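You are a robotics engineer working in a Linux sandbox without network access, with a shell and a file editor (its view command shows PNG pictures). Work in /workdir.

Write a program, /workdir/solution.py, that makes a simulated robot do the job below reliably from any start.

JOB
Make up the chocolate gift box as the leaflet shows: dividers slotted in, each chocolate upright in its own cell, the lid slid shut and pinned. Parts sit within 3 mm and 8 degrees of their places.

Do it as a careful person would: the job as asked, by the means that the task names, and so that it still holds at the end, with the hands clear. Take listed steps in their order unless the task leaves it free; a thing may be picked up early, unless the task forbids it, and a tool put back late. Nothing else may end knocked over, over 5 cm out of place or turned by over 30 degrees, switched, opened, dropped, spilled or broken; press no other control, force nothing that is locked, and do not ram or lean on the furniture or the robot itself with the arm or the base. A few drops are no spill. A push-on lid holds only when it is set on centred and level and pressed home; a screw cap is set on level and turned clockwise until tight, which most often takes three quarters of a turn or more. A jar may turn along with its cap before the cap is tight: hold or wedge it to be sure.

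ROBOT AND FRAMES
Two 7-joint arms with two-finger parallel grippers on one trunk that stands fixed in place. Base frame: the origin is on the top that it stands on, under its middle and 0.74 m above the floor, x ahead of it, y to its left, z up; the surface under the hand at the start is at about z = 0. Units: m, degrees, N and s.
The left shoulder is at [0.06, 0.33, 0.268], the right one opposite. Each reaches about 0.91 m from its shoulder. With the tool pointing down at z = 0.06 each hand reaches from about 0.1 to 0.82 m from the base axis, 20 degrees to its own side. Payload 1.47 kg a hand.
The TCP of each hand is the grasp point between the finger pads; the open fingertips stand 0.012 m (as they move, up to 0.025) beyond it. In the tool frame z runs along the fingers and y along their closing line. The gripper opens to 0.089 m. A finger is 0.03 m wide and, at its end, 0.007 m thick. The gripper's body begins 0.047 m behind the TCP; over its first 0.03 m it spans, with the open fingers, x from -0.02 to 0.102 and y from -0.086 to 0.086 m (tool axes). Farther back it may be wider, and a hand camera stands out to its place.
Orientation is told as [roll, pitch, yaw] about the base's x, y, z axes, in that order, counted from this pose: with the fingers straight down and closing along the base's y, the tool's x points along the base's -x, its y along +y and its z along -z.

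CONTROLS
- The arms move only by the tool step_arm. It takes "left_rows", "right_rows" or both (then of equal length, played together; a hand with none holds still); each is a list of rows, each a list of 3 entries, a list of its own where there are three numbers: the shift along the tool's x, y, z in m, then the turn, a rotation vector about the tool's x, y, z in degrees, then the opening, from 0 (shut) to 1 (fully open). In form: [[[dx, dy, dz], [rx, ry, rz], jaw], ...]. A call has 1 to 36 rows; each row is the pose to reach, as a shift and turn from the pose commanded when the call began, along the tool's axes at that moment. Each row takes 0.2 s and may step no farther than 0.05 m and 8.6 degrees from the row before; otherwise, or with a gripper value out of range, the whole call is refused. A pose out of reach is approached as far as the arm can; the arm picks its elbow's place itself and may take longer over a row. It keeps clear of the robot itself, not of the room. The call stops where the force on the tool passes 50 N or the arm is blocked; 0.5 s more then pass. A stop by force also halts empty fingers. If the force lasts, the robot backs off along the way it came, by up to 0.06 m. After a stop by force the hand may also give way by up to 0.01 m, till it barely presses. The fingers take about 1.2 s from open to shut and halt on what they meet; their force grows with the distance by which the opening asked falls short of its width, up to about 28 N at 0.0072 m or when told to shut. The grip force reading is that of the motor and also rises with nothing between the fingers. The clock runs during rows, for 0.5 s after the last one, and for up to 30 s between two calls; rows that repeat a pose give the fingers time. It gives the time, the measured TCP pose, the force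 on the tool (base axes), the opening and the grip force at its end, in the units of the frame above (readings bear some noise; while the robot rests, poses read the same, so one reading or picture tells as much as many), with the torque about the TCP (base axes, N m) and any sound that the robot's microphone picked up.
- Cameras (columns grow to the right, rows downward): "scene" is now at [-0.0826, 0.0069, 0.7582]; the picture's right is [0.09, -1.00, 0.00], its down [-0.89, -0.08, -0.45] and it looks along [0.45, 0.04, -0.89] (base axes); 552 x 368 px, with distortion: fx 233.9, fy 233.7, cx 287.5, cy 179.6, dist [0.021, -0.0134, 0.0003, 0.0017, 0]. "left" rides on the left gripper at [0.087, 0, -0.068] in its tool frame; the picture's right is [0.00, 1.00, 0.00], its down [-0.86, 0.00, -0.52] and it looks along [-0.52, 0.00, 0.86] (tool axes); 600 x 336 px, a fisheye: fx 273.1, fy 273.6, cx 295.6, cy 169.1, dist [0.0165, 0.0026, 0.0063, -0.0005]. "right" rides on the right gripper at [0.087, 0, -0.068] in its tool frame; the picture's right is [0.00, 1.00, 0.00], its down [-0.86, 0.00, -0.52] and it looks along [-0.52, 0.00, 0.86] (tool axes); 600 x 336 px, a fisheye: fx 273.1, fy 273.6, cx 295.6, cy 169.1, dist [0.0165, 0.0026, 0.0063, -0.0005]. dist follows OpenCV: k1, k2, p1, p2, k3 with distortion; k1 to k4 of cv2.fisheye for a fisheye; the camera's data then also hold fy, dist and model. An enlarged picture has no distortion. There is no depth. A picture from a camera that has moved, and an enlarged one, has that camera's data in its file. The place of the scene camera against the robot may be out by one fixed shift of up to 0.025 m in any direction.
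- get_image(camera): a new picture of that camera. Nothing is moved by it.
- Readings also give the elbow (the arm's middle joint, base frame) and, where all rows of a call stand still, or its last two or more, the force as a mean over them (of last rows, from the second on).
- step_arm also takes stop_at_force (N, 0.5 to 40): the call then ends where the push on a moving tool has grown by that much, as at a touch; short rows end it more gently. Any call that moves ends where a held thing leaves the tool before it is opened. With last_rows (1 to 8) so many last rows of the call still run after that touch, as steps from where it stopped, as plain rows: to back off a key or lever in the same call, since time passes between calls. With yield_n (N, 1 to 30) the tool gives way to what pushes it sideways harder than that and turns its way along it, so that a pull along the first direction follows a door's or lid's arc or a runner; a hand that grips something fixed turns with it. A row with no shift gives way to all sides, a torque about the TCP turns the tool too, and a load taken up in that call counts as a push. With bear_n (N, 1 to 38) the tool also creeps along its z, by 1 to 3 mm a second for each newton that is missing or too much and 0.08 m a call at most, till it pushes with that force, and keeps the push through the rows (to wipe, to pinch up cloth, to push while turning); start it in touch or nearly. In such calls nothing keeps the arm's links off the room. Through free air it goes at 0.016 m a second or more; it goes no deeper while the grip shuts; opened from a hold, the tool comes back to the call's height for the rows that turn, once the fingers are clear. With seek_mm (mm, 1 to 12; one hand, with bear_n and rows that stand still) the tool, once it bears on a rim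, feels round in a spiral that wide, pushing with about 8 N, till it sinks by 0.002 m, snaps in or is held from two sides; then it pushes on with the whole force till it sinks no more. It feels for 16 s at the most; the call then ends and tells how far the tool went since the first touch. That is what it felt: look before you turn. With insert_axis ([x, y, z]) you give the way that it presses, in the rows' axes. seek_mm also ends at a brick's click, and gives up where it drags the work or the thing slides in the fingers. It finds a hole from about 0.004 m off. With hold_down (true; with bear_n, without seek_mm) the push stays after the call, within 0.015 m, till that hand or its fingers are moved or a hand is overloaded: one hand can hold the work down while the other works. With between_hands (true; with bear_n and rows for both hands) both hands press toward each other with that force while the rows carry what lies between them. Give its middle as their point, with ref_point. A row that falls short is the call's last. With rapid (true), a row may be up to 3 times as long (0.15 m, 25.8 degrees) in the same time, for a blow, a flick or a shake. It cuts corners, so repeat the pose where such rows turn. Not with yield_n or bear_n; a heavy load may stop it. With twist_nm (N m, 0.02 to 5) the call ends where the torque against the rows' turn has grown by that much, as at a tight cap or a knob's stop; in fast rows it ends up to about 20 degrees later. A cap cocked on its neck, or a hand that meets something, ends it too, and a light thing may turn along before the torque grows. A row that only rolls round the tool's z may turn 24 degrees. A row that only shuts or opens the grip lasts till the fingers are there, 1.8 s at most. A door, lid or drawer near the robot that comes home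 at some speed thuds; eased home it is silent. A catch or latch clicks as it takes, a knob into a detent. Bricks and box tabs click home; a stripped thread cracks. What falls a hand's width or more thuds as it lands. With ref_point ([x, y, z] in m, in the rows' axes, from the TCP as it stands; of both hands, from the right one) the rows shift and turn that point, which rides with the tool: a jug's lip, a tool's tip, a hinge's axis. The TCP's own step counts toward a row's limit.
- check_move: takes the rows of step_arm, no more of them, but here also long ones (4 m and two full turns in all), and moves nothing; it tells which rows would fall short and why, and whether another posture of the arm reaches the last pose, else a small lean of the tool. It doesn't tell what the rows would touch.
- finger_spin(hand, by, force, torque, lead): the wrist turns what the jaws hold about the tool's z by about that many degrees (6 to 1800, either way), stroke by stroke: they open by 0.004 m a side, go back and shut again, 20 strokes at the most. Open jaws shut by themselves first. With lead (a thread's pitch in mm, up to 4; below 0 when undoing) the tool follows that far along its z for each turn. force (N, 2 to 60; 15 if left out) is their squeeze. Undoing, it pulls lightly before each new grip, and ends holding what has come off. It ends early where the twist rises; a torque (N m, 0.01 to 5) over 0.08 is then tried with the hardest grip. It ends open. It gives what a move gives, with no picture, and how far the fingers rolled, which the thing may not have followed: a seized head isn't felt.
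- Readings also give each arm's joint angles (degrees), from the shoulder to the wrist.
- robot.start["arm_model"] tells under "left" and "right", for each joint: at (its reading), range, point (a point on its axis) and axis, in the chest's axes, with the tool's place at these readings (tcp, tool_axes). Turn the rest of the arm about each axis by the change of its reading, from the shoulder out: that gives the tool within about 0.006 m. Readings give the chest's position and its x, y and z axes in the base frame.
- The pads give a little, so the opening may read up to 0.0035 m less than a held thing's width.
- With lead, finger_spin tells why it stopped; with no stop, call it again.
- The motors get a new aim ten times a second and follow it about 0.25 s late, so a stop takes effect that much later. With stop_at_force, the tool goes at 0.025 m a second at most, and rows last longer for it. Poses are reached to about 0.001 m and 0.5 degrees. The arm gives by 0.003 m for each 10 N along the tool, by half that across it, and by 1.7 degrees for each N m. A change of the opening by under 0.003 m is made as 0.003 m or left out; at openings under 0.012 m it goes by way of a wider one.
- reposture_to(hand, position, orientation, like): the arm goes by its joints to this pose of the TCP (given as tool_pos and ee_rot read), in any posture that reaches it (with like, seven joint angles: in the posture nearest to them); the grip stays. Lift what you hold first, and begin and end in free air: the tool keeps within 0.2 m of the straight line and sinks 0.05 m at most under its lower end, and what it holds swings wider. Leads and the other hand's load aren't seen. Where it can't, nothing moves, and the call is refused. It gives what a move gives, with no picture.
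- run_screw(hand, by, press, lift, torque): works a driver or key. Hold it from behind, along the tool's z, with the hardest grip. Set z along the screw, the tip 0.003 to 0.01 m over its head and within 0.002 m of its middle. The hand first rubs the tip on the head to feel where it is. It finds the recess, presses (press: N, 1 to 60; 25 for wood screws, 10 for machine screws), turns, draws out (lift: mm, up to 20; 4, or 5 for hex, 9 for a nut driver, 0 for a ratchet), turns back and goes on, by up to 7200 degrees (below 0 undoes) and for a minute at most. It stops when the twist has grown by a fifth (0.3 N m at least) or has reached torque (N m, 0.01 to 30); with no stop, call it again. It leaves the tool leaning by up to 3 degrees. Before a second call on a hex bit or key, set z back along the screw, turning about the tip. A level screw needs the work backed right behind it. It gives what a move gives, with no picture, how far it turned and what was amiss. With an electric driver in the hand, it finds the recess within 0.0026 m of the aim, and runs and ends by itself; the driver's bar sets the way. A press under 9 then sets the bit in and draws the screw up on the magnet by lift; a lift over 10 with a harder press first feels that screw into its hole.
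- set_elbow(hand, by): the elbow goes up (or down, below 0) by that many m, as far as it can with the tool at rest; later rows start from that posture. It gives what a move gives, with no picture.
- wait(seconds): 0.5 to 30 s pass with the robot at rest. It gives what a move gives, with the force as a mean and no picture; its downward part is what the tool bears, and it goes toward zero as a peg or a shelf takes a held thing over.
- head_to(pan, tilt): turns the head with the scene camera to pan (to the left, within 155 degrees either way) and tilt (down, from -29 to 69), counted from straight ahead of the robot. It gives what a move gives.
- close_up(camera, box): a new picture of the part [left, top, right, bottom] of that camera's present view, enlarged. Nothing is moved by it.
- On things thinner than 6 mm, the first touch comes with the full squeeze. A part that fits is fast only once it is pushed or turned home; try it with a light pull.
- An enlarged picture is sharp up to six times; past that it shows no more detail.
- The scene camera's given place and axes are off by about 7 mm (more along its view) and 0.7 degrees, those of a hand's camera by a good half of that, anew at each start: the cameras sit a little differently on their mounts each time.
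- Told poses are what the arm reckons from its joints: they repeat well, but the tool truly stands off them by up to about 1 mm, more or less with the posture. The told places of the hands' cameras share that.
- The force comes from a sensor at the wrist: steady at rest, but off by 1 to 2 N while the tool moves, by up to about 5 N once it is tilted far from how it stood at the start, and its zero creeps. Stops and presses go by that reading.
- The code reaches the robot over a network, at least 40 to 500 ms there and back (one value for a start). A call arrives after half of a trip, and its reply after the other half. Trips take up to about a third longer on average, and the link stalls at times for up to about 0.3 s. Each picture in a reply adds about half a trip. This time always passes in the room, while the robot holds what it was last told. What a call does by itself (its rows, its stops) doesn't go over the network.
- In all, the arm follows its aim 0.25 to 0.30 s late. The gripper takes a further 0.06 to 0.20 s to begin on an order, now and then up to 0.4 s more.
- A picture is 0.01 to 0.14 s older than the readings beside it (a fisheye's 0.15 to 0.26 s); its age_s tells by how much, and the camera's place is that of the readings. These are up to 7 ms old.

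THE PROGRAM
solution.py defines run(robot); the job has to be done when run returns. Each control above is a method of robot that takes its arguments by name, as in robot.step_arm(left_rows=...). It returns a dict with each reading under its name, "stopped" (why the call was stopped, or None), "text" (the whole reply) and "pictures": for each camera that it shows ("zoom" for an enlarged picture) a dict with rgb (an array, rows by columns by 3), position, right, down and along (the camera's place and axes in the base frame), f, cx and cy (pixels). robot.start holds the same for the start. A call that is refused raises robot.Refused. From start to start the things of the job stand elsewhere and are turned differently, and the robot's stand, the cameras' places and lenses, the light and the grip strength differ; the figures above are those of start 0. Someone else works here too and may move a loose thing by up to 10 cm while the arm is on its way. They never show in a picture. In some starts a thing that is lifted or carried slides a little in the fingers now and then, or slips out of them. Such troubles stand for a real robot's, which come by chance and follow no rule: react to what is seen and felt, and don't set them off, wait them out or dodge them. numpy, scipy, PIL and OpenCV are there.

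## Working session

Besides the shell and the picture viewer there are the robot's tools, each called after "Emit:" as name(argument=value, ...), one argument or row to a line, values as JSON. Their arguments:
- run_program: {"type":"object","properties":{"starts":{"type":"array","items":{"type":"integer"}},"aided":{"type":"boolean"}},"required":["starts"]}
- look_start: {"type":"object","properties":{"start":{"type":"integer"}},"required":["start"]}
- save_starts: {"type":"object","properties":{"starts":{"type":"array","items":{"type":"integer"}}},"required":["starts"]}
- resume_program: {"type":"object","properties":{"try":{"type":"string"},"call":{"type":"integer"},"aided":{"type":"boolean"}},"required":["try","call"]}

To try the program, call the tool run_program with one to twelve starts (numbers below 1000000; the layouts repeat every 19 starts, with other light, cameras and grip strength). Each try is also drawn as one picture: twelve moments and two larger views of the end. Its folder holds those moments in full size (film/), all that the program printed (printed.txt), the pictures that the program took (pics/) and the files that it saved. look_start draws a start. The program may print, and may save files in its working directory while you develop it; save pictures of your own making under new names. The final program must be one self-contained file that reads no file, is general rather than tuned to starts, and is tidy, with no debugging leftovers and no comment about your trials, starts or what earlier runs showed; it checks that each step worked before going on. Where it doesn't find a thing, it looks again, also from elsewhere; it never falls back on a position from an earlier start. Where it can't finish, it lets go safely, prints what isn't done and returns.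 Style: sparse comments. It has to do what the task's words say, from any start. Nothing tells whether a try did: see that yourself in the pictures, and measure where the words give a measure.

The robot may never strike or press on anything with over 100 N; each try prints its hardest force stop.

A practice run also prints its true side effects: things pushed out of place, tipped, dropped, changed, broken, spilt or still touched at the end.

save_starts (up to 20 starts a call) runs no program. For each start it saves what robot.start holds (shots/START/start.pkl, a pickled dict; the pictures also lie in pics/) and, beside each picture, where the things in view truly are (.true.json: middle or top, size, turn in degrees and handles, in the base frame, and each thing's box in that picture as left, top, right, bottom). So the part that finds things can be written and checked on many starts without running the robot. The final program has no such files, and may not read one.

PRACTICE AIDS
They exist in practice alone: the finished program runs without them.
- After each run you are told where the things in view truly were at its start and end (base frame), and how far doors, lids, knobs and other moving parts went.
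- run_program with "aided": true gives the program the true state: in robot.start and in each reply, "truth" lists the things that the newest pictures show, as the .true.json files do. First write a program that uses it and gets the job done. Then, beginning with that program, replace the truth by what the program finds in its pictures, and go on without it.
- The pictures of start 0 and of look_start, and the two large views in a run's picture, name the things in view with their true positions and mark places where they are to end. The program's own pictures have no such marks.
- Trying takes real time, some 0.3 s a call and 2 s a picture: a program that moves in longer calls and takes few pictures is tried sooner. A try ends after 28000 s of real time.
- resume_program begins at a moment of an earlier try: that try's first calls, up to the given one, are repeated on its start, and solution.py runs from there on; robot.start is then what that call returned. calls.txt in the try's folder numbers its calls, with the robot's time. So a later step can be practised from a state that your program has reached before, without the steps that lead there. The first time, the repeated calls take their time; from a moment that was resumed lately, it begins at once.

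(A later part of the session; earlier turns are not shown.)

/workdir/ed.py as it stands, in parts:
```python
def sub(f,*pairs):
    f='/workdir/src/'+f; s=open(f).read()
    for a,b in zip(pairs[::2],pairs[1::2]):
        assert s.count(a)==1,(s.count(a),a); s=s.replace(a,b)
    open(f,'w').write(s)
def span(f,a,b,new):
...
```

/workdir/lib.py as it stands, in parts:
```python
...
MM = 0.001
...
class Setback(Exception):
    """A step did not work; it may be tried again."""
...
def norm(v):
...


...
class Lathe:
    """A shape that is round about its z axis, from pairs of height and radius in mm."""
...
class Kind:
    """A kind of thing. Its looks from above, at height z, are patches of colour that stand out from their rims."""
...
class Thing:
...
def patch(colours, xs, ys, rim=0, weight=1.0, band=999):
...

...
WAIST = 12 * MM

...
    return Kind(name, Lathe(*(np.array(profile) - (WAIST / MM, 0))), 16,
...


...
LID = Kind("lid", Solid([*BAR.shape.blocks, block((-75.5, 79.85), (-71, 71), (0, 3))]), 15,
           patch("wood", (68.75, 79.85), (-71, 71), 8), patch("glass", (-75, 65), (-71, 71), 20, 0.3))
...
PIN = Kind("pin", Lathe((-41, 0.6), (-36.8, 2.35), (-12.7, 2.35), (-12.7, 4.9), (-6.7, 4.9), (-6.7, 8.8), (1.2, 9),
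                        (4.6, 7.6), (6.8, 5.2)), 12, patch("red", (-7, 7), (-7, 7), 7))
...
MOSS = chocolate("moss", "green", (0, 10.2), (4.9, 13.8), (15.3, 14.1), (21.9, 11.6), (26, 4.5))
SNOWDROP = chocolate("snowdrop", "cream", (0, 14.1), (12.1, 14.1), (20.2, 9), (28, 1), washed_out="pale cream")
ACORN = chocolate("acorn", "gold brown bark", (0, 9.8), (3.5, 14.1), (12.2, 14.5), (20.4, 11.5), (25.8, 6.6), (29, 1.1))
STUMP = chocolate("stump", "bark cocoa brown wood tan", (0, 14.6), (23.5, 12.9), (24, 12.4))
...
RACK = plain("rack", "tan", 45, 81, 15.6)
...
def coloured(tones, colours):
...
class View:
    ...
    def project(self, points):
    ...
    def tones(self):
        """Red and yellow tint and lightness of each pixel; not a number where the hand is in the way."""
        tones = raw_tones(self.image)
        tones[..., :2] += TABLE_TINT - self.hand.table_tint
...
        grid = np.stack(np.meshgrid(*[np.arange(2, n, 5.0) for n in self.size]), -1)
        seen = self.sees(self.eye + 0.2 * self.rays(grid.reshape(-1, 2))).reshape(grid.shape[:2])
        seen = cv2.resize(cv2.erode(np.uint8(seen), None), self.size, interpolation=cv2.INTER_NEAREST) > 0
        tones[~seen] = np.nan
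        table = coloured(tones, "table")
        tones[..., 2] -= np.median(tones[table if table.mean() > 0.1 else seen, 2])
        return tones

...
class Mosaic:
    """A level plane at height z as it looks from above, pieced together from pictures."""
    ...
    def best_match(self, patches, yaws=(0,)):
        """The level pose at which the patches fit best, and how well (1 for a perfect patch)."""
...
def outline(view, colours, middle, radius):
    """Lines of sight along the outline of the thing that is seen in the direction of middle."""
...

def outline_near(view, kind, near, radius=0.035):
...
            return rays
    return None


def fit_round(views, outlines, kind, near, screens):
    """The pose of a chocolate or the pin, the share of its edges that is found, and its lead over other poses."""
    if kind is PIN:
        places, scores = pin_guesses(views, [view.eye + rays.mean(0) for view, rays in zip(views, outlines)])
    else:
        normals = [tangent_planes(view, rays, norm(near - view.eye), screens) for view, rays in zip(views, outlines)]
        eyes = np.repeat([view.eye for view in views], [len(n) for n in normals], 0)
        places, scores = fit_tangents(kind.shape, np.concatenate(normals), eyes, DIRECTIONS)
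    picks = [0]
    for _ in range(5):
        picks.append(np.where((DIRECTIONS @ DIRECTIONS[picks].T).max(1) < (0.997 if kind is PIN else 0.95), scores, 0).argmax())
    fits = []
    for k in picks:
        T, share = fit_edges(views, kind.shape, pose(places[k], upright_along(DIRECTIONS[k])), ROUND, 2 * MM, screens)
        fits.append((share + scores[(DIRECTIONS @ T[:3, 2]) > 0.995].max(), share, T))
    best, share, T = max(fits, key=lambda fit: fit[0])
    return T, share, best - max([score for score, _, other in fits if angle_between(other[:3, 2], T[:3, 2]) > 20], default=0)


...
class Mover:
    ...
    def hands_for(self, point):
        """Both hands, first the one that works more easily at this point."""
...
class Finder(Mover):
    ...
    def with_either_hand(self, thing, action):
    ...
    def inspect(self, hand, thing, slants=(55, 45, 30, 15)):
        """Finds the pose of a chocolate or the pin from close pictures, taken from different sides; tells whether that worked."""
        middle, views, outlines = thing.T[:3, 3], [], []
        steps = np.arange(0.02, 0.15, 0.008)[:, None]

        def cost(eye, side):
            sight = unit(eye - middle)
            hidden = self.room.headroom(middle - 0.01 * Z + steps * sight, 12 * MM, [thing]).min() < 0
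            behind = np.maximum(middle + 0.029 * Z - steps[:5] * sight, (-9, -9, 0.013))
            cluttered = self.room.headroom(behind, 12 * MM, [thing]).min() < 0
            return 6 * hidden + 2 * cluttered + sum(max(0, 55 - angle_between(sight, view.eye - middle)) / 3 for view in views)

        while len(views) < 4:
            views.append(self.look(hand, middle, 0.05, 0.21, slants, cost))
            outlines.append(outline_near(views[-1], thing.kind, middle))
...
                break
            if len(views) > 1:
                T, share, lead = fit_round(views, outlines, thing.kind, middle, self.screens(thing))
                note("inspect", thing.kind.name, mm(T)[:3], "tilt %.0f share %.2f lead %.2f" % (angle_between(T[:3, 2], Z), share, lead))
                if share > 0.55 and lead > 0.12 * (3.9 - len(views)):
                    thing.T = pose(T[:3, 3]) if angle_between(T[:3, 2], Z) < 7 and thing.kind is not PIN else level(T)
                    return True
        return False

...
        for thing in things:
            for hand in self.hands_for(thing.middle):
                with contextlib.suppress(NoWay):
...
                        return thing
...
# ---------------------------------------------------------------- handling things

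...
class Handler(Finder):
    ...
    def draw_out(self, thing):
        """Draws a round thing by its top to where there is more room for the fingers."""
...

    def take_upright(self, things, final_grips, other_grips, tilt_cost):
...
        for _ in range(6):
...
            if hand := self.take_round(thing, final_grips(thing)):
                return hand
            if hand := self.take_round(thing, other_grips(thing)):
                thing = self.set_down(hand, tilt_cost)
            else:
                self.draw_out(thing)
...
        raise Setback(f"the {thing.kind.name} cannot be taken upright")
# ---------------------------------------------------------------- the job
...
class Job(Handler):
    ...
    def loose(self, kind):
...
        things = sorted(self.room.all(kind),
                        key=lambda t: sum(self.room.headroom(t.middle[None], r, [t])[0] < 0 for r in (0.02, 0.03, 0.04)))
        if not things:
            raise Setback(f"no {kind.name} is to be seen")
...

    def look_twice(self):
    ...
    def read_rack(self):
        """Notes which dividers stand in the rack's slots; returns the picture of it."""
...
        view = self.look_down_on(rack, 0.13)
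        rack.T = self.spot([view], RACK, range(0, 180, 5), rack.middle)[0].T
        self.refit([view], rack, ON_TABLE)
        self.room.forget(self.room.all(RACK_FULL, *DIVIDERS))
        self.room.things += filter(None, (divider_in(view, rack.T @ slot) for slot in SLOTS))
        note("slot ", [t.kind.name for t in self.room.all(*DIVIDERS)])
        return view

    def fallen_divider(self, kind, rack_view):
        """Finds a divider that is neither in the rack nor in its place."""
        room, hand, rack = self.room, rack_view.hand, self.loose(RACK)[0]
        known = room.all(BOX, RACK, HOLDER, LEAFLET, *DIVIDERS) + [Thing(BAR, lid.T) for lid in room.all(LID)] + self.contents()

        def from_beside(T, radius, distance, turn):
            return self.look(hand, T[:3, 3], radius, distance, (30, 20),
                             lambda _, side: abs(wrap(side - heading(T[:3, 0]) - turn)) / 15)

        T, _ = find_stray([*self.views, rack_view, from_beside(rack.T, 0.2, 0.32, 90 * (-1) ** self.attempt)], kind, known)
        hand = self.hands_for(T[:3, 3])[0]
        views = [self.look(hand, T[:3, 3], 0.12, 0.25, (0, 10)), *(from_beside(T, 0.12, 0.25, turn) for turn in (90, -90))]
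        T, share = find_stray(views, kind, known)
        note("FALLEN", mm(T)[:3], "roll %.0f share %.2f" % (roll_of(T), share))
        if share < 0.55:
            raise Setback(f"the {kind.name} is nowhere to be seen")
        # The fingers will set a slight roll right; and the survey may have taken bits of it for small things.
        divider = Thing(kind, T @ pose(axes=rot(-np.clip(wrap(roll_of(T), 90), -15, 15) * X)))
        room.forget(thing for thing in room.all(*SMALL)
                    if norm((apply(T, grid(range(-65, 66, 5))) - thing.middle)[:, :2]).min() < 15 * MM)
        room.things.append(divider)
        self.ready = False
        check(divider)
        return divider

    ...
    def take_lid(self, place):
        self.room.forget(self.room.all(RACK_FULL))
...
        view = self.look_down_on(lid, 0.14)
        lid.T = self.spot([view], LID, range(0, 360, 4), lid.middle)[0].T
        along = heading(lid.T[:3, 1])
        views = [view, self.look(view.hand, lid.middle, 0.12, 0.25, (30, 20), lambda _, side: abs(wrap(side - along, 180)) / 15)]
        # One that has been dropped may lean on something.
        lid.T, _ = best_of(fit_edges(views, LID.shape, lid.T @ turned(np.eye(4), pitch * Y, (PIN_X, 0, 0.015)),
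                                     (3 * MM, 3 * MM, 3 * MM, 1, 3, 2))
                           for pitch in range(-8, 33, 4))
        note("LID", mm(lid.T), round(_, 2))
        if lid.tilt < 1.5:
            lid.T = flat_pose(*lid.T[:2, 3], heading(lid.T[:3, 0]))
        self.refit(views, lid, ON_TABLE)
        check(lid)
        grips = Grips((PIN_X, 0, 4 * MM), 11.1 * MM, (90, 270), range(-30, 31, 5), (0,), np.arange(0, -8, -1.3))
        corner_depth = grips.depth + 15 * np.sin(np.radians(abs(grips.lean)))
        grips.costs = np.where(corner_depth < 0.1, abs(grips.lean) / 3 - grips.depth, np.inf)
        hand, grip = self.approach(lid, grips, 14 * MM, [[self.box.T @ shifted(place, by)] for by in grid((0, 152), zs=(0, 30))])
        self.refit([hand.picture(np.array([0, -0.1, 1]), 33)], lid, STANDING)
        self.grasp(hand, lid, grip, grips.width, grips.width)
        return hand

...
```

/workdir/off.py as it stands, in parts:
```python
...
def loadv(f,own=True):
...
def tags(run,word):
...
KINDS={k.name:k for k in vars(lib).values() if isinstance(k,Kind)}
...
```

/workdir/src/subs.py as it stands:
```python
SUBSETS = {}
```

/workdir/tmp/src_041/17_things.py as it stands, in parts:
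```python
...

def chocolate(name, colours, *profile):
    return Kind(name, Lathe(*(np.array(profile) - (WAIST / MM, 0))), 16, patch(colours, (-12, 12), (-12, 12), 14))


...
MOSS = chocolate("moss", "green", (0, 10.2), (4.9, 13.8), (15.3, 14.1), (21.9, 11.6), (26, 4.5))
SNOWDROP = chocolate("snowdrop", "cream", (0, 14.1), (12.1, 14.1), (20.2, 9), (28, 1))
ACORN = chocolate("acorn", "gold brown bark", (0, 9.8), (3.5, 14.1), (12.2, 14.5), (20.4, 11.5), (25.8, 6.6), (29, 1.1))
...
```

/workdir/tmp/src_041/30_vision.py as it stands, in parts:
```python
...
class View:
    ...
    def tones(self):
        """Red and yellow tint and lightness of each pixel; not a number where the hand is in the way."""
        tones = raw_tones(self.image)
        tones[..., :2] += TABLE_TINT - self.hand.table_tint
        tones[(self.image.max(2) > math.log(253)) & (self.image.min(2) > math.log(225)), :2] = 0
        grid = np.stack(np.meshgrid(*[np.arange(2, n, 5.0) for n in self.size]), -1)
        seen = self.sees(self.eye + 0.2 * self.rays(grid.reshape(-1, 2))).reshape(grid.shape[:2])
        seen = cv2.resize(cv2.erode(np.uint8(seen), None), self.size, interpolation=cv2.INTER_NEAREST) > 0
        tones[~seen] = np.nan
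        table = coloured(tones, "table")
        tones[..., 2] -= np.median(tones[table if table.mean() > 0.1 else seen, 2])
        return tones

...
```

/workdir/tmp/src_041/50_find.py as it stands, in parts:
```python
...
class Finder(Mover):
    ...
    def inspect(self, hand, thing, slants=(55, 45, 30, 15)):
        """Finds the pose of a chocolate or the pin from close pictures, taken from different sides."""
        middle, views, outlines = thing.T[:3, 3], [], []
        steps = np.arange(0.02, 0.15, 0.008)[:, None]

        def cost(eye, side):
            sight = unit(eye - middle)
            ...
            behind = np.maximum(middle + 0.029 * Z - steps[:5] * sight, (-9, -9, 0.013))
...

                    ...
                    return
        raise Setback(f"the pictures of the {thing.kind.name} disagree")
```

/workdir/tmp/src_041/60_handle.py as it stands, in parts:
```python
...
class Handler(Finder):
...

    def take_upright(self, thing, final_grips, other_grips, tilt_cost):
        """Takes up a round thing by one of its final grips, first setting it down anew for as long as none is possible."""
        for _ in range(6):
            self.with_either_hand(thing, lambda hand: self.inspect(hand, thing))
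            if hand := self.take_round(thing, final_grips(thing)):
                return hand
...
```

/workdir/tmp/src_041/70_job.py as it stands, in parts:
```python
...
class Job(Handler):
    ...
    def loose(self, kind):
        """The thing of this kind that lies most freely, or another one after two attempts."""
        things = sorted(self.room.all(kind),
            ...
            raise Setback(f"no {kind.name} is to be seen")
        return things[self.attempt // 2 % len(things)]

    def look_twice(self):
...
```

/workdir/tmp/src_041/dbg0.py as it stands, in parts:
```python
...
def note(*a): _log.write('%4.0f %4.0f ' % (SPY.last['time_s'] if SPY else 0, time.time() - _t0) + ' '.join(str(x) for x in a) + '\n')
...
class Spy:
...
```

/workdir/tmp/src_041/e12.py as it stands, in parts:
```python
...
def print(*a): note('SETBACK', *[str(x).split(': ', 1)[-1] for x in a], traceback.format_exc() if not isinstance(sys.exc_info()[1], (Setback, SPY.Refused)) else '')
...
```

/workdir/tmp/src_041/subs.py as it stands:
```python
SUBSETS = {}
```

```bash
cd /workdir && cp lib.py tmp/lib_041.py && cat > tmp/e.py <<'E'
import sys; sys.path.insert(0,'/workdir')
from ed import *
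sub('30_vision.py','''        tones[(self.image.max(2) > math.log(253)) & (self.image.min(2) > math.log(225)), :2] = 0
''','''        washed_out = (self.image.max(2) > math.log(253)) & (self.image.min(2) > math.log(225))
        still_blue = coloured(tones, "table") & (self.image[..., 0] < math.log(250))
        tones[washed_out & ~still_blue, :2] = 0
''')
span('35_round.py','def outline_near','def fit_round','''def outline_near(view, kind, near, radius=0.035):
    mosaic = Mosaic([view], near[2], near - radius, near + radius, MM)
    for looks in kind.patches:
        T, score = mosaic.best_match([looks])
        if score > 0.2 and (rays := outline(view, looks[0], T[:3, 3] + near[2] * Z, kind.shape.radius)) is not None:
            return rays
    return None


''')
sub('17_things.py','''def chocolate(name, colours, *profile):
    return Kind(name, Lathe(*(np.array(profile) - (WAIST / MM, 0))), 16, patch(colours, (-12, 12), (-12, 12), 14))
''','''def chocolate(name, colours, *profile, washed_out=None):
    return Kind(name, Lathe(*(np.array(profile) - (WAIST / MM, 0))), 16,
                *(patch(looks, (-12, 12), (-12, 12), 14) for looks in (colours, washed_out) if looks))
''','(20.2, 9), (28, 1))','(20.2, 9), (28, 1), washed_out="pale cream")')
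sub('50_find.py','''from close pictures, taken from different sides."""''','''from close pictures, taken from different sides; tells whether that worked."""''',
'''            if len(views) > 1:
                T, share, lead''','''            if outlines[-1] is None:
                note("no outline", thing.kind.name, hand.side, middle * 1e3)
                break
            if len(views) > 1:
                T, share, lead''','''                    return
        raise Setback(f"the pictures of the {thing.kind.name} disagree")
''','''                    return True
        return False

    def make_out(self, things):
        """The first of these round things whose pose one of the hands can find."""
        for thing in things:
            for hand in self.hands_for(thing.middle):
                with contextlib.suppress(NoWay):
                    if self.inspect(hand, thing):
                        return thing
        raise Setback(f"the {things[0].kind.name} cannot be made out where it was seen")
''')
sub('60_handle.py','def take_upright(self, thing, final','def take_upright(self, things, final',
'"""Takes up a round thing by one of its final grips, first setting it down anew for as long as none is possible."""',
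'"""Takes up one of these round things by a final grip, first setting it down anew for as long as none is possible."""',
'            self.with_either_hand(thing, lambda hand: self.inspect(hand, thing))\n','            thing = self.make_out(things)\n',
'''                self.draw_out(thing)
''','''                self.draw_out(thing)
            things = [thing]
''')
sub('70_job.py','''"""The thing of this kind that lies most freely, or another one after two attempts."""''',
'''"""Things of this kind, more with each attempt: first the one that lies most freely, or another after two attempts."""''',
'''        return things[self.attempt // 2 % len(things)]
''','''        first = self.attempt // 2 % len(things)
        return (things[first:] + things[:first])[:1 + 2 * self.attempt]
''','rack = self.loose(RACK)\n        view','rack = self.loose(RACK)[0]\n        view','rack_view.hand, self.loose(RACK)','rack_view.hand, self.loose(RACK)[0]','lid = self.loose(LID)','lid = self.loose(LID)[0]')
E
python3 tmp/e.py && python3 subs.py; cat tmp/sv.py; nproc
```

```text
2427 solution.py
# survey regression: python3 tmp/sv.py libfile part
import sys,importlib.util
spec=importlib.util.spec_from_file_location('lib',sys.argv[1]); lib=importlib.util.module_from_spec(spec); sys.modules['lib']=lib; spec.loader.exec_module(lib)
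from off import *
import os
if not os.path.exists('tmp/surveys.pkl'):
    S=[]
    for r in sorted(glob.glob('runs/03[1245]_*')):
        t=tags(r[5:],'overview'); S+=[(r[5:],t[i:i+4]) for i in range(0,len(t)-3,4) if t[i+3]==t[i]+3]
    pickle.dump(S,open('tmp/surveys.pkl','wb'))
S=pickle.load(open('tmp/surveys.pkl','rb')); print(len(S))
first=lambda run:min(ks[0] for r,ks in S if r==run)
for run,ks in S:
    if ks[0]==first(run) and not run.startswith('034'): continue
    j=world(run,ks[0],ks[3],int(run.split('start')[1])%19)
    tr={}
    for v in j.views:
        for u in v.truth:
            if ('chocolate' in u['name'] and 'box' not in u['name']) or 'lock pin' in u['name']: tr[u['name'],tuple(np.round(u['centre'],2))]=u
    tr=[u for u in tr.values() if abs(apply(inv(j.box.T),u['centre'])[:2]).max()>.08]
    out=[]; found=j.room.all(*SMALL)
    for u in tr:
        c=[t for t in found if norm((t.T[:3,3]-u['centre'])[:2])<.03]
        if not c: out.append('MISS '+u['name'][:9])
        elif not any(t.kind.name in u['name'] for t in c): out.append(f"KIND {u['name'][:9]}>{c[0].kind.name}")
    for t in found:
        if all(norm((t.T[:3,3]-u['centre'])[:2])>.03 for u in tr): out.append(f'false {t.kind.name[:4]}({t.T[0,3]*1e3:.0f},{t.T[1,3]*1e3:.0f})')
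    if out: print(run.replace('start',''),ks[0],*out,flush=True)
2
```

```bash
cd /workdir && cat > tmp/oe.py <<'E'
# inspect under synthetic exposure: oe.py level runs
from off import *
import off
lib.note=lambda *a:0
level=float(sys.argv[1])
def brighten(v,g):
    v.image=cv2.GaussianBlur(np.log(np.clip(np.float32(v.rgb)*g,0,255)+4),(0,0),.8); v.__dict__.pop('tones',None); return v
for r in sorted(glob.glob('runs/'+sys.argv[2]+'_*')):
    run=r[5:]; t=tags(run,'inspect'); groups=np.split(t,np.flatnonzero(np.diff(t)>1)+1)
    for g in groups:
        if len(g)<2: continue
        vs=[loadv(f'{r}/v{k:03d}.pkl') for k in g]
        if len({v.hand.side for v in vs})>1: continue
        tr=[u for u in vs[0].truth if ('chocolate' in u['name'] and 'box' not in u['name']) or 'lock pin' in u['name']]
        if not tr: continue
        u=min(tr,key=lambda u:norm(vs[0].project(np.array(u['centre']))-vs[0].size/2)); c=np.array(u['centre'])
        kind=PIN if 'pin' in u['name'] else KINDS[u['name'].split()[0]]
        if kind not in (SNOWDROP,STUMP) and len(sys.argv)<4: continue
        gain=level/np.median(vs[0].rgb[coloured(vs[0].tones,'table')][:,2]) if coloured(vs[0].tones,'table').mean()>.05 else 1.5
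        if level: vs=[brighten(v,min(gain,2.2)) for v in vs]
        for k in {kind,SNOWDROP} if kind is STUMP else [kind]:
            os_=[outline_near(v,k,c) for v in vs]
            if any(o is None for o in os_): res='none'
            else:
                T,share,lead=fit_round(vs,os_,k,c,[]); th=Thing(k,T)
                res='share %.2f lead %.2f err %.1f tilt %.0f/%.0f %s'%(share,lead,norm(th.middle-c)*1e3,th.tilt,u['tilt'],'ACCEPT'*bool(share>.55 and lead>.12*(3.9-len(vs))))
            print(run[9:],g[0],len(g),'g%.1f'%gain,'slab'*bool(c[2]>.021),kind.name,'as '+k.name if k is not kind else '',res,flush=True)
E
(OMP_NUM_THREADS=1 timeout 560 python3 tmp/oe.py 230 040 > tmp/oe1.txt 2>&1 & OMP_NUM_THREADS=1 timeout 560 python3 tmp/oe.py 200 038 > tmp/oe2.txt 2>&1; wait); for f in tmp/oe1.txt tmp/oe2.txt; do echo $f; grep "snowdrop  " $f | grep -v " as "| cut -c1-90; echo; grep " as " $f | grep -v none | cut -c1-100; echo; grep -c "stump  .*ACCEPT" $f;  grep "stump  " $f | grep -v ACCEPT; done
```

```text
tmp/oe1.txt
240 70 2 g1.8  snowdrop  share 0.85 lead 0.64 err 1.5 tilt 1/0 ACCEPT
240 82 2 g2.2  snowdrop  share 0.78 lead 0.42 err 0.7 tilt 1/0 ACCEPT
241 56 2 g1.8 slab snowdrop  share 0.28 lead 0.04 err 11.0 tilt 47/0 
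241 68 2 g1.3  snowdrop  share 0.90 lead 0.54 err 0.7 tilt 1/0 ACCEPT
241 79 2 g1.5  snowdrop  share 0.79 lead 0.48 err 1.1 tilt 3/0 ACCEPT
241 82 2 g1.6  snowdrop  share 0.83 lead 0.55 err 0.8 tilt 1/0 ACCEPT
242 53 3 g1.6  snowdrop  share 0.61 lead 0.18 err 1.2 tilt 120/121 ACCEPT
242 57 2 g2.3  snowdrop  share 0.39 lead 0.07 err 4.5 tilt 78/121 
242 60 2 g1.5  snowdrop  share 0.92 lead 0.67 err 1.1 tilt 2/0 ACCEPT
242 72 2 g1.6  snowdrop  share 0.91 lead 0.57 err 0.7 tilt 1/0 ACCEPT
243 52 2 g1.5  snowdrop  share 0.93 lead 0.70 err 0.6 tilt 0/0 ACCEPT
243 64 2 g1.3  snowdrop  share 0.93 lead 0.74 err 0.6 tilt 1/0 ACCEPT
244 63 2 g1.8  snowdrop  share 0.88 lead 0.59 err 0.6 tilt 120/121 ACCEPT
244 66 2 g1.5  snowdrop  share 0.86 lead 0.67 err 0.9 tilt 2/0 ACCEPT
244 78 2 g1.7  snowdrop  share 0.78 lead 0.45 err 0.4 tilt 122/121 ACCEPT
244 81 2 g1.5  snowdrop  share 0.76 lead 0.61 err 1.2 tilt 89/89 ACCEPT
244 84 2 g1.3  snowdrop  share 0.90 lead 0.44 err 1.1 tilt 1/0 ACCEPT
245 52 2 g1.7  snowdrop  share 0.93 lead 0.69 err 1.2 tilt 1/0 ACCEPT
245 64 2 g1.4  snowdrop  share 0.88 lead 0.63 err 1.3 tilt 2/0 ACCEPT
246 54 2 g1.9  snowdrop  share 0.90 lead 0.56 err 0.9 tilt 2/0 ACCEPT
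246 68 2 g1.9  snowdrop  share 0.81 lead 0.43 err 1.1 tilt 1/0 ACCEPT
247 53 2 g1.8  snowdrop  share 0.80 lead 0.47 err 0.8 tilt 1/0 ACCEPT
247 65 2 g2.6  snowdrop  share 0.30 lead 0.07 err 17.6 tilt 128/0 
248 54 3 g1.7  snowdrop  share 0.69 lead 0.32 err 0.5 tilt 120/121 ACCEPT
248 58 2 g1.6  snowdrop  share 0.94 lead 0.71 err 0.8 tilt 122/121 ACCEPT
248 61 2 g1.6  snowdrop  share 0.94 lead 0.74 err 0.5 tilt 0/0 ACCEPT
248 74 2 g1.7  snowdrop  share 0.93 lead 0.60 err 0.4 tilt 1/0 ACCEPT
249 58 2 g2.0  snowdrop  share 0.72 lead 0.48 err 0.5 tilt 121/121 ACCEPT
249 61 2 g1.6  snowdrop  share 0.75 lead 0.53 err 0.8 tilt 87/89 ACCEPT
249 64 2 g1.5  snowdrop  share 0.88 lead 0.49 err 0.7 tilt 1/0 ACCEPT
249 78 2 g2.0  snowdrop  share 0.93 lead 0.66 err 0.6 tilt 0/0 ACCEPT
250 67 2 g2.0  snowdrop  share 0.72 lead 0.45 err 0.9 tilt 1/0 ACCEPT
250 79 2 g1.7  snowdrop  share 0.76 lead 0.42 err 1.0 tilt 2/0 ACCEPT
251 60 2 g1.5  snowdrop  share 0.98 lead 0.75 err 0.8 tilt 121/121 ACCEPT
251 63 2 g1.5  snowdrop  share 0.64 lead 0.29 err 1.6 tilt 121/121 ACCEPT
251 66 2 g1.3  snowdrop  share 0.93 lead 0.50 err 0.6 tilt 1/0 ACCEPT
251 78 2 g1.4  snowdrop  share 0.88 lead 0.59 err 0.8 tilt 2/0 ACCEPT
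251 81 2 g1.7  snowdrop  share 0.91 lead 0.63 err 0.7 tilt 1/0 ACCEPT

240 76 2 g1.6  stump as snowdrop share 0.18 lead 0.02 err 35.7 tilt 139/0 
240 106 2 g1.9 slab stump as snowdrop share 0.30 lead 0.01 err 19.5 tilt 117/0 
241 62 2 g1.5  stump as snowdrop share 0.42 lead 0.07 err 48.6 tilt 66/0 
243 58 2 g1.6  stump as snowdrop share 0.30 lead 0.09 err 42.6 tilt 127/0 
243 105 2 g1.5  stump as snowdrop share 0.18 lead 0.02 err 35.2 tilt 77/28 
245 100 2 g1.4  stump as snowdrop share 0.21 lead 0.04 err 39.1 tilt 136/0 
246 62 2 g1.8 slab stump as snowdrop share 0.30 lead 0.01 err 19.5 tilt 35/0 
248 67 3 g2.0 slab stump as snowdrop share 0.25 lead 0.02 err 23.0 tilt 64/0 
249 70 2 g1.6  stump as snowdrop share 0.22 lead 0.02 err 30.2 tilt 139/0 
249 105 2 g1.5  stump as snowdrop share 0.19 lead 0.02 err 42.7 tilt 122/94 
250 73 2 g1.7 slab stump as snowdrop share 0.20 lead 0.03 err 32.2 tilt 147/0 
251 72 2 g1.4  stump as snowdrop share 0.38 lead 0.01 err 52.0 tilt 127/0 

29
244 108 2 g1.6  stump  share 0.81 lead 0.15 err 0.6 tilt 1/0 
tmp/oe2.txt
221 51 2 g1.4  snowdrop  share 0.89 lead 0.64 err 0.6 tilt 1/0 ACCEPT
221 63 2 g1.5  snowdrop  share 0.89 lead 0.69 err 0.6 tilt 1/0 ACCEPT
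221 73 2 g1.5  snowdrop  share 0.86 lead 0.46 err 0.4 tilt 0/0 ACCEPT
222 52 2 g1.7 slab snowdrop  share 0.66 lead 0.24 err 0.7 tilt 1/0 ACCEPT
222 66 2 g1.3  snowdrop  share 0.80 lead 0.45 err 0.8 tilt 2/0 ACCEPT
222 69 2 g1.8  snowdrop  share 0.77 lead 0.49 err 0.6 tilt 3/0 ACCEPT
223 58 2 g1.5  snowdrop  share 0.86 lead 0.39 err 0.7 tilt 1/0 ACCEPT
223 71 3 g1.4  snowdrop  share 0.66 lead 0.28 err 1.1 tilt 120/121 ACCEPT
223 75 2 g1.3  snowdrop  share 0.85 lead 0.39 err 0.3 tilt 87/89 ACCEPT
223 78 2 g1.4  snowdrop  share 0.92 lead 0.55 err 0.9 tilt 1/0 ACCEPT
228 71 2 g1.7  snowdrop  share 0.89 lead 0.52 err 0.7 tilt 0/0 ACCEPT
228 83 2 g1.1  snowdrop  share 0.85 lead 0.55 err 0.9 tilt 2/0 ACCEPT
231 53 2 g1.3  snowdrop  share 0.89 lead 0.58 err 0.4 tilt 1/0 ACCEPT
231 65 2 g1.3  snowdrop  share 0.86 lead 0.61 err 0.6 tilt 1/0 ACCEPT
232 66 2 g1.5  snowdrop  share 0.98 lead 0.45 err 0.9 tilt 121/121 ACCEPT
232 69 2 g1.6  snowdrop  share 0.85 lead 0.54 err 0.7 tilt 88/89 ACCEPT
232 72 2 g1.4  snowdrop  share 0.94 lead 0.63 err 0.3 tilt 1/0 ACCEPT
232 87 2 g1.1  snowdrop  share 0.93 lead 0.71 err 0.6 tilt 0/0 ACCEPT
232 90 2 g1.6  snowdrop  share 0.91 lead 0.73 err 0.5 tilt 0/0 ACCEPT
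233 54 2 g1.6  snowdrop  share 0.86 lead 0.63 err 1.4 tilt 121/121 ACCEPT
233 57 2 g1.5  snowdrop  share 0.94 lead 0.55 err 1.3 tilt 1/0 ACCEPT
233 71 2 g1.3  snowdrop  share 0.91 lead 0.58 err 0.8 tilt 1/0 ACCEPT
233 74 2 g2.0  snowdrop  share 0.93 lead 0.27 err 1.6 tilt 1/0 ACCEPT
234 51 2 g1.5  snowdrop  share 0.88 lead 0.37 err 0.6 tilt 1/0 ACCEPT
234 73 2 g1.3 slab snowdrop  share 0.79 lead 0.38 err 0.7 tilt 1/0 ACCEPT
235 54 2 g1.7  snowdrop  share 0.90 lead 0.41 err 0.7 tilt 1/0 ACCEPT
235 70 2 g1.6  snowdrop  share 0.88 lead 0.43 err 1.2 tilt 2/0 ACCEPT
236 53 2 g1.7  snowdrop  share 0.89 lead 0.70 err 1.0 tilt 1/0 ACCEPT
236 69 2 g1.4  snowdrop  share 0.83 lead 0.56 err 1.1 tilt 1/0 ACCEPT
237 53 2 g1.0  snowdrop  share 0.93 lead 0.66 err 1.4 tilt 1/0 ACCEPT
237 65 2 g1.3  snowdrop  share 0.91 lead 0.51 err 1.3 tilt 1/0 ACCEPT
237 75 2 g1.3  snowdrop  share 0.94 lead 0.72 err 1.0 tilt 1/0 ACCEPT

221 57 2 g1.4  stump as snowdrop share 0.14 lead 0.04 err 41.7 tilt 69/0 
221 97 2 g1.6 slab stump as snowdrop share 0.23 lead 0.05 err 23.4 tilt 108/0 
222 96 2 g1.5  stump as snowdrop share 0.44 lead 0.07 err 51.8 tilt 57/0 
231 59 2 g1.4 slab stump as snowdrop share 0.29 lead 0.00 err 29.3 tilt 8/0 
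231 108 2 g1.4  stump as snowdrop share 0.37 lead 0.02 err 29.7 tilt 33/0 
232 78 2 g1.9  stump as snowdrop share 0.13 lead 0.01 err 42.2 tilt 50/0 
232 121 4 g1.2  stump as snowdrop share 0.37 lead 0.00 err 45.3 tilt 79/0 
233 100 2 g1.4  stump as snowdrop share 0.31 lead 0.05 err 41.3 tilt 99/0 

25
228 77 2 g1.4  stump  share 0.37 lead 0.04 err 22.7 tilt 40/0 
228 114 2 g1.5  stump  share 0.83 lead 0.19 err 0.6 tilt 3/0 
```

```bash
cd /workdir && head -1 runs/040_start240/log.txt && cat > src/e17.py <<'E'
_get = Spy.__getattr__; GAINS = {}
def _gain(s, n):
    f = _get(s, n)
    if n != 'close_up': return f
    def g(**k):
        r = f(**k); p = r['pictures']['zoom']; rgb = np.float32(p['rgb']); side = k['camera']
        if side not in GAINS:
            level = np.median(rgb[:400].max(2))
            natural = np.median(np.asarray(s.start['pictures']['left']['rgb'])[:220, 120:480].max(2)) > 190
            mode = round(abs(s.start['left_tool_pos'][0]) * 1e4) % 5
            target = [dict(left=230), dict(right=215), dict(left=215, right=200), dict(left=85, right=75), dict(left=200, right=190)][mode].get(side, level)
            GAINS[side] = 1 if natural else target / level; note('GAIN', side, level, round(GAINS[side], 2))
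        p['rgb'] = np.uint8(np.clip(np.round(rgb * GAINS[side]), 0, 255))
        return r
    return g
Spy.__getattr__ = _gain
E
./build.sh src/dbg0.py src/subs.py src/e9.py src/e17.py; df -h /workdir | tail -1
```

```text
   0    0 /workdir/runs/040_start240 [0.4205, 0.3289, 0.295]
2445 solution.py
/dev/vda        252G   25G   57G  31% /
```

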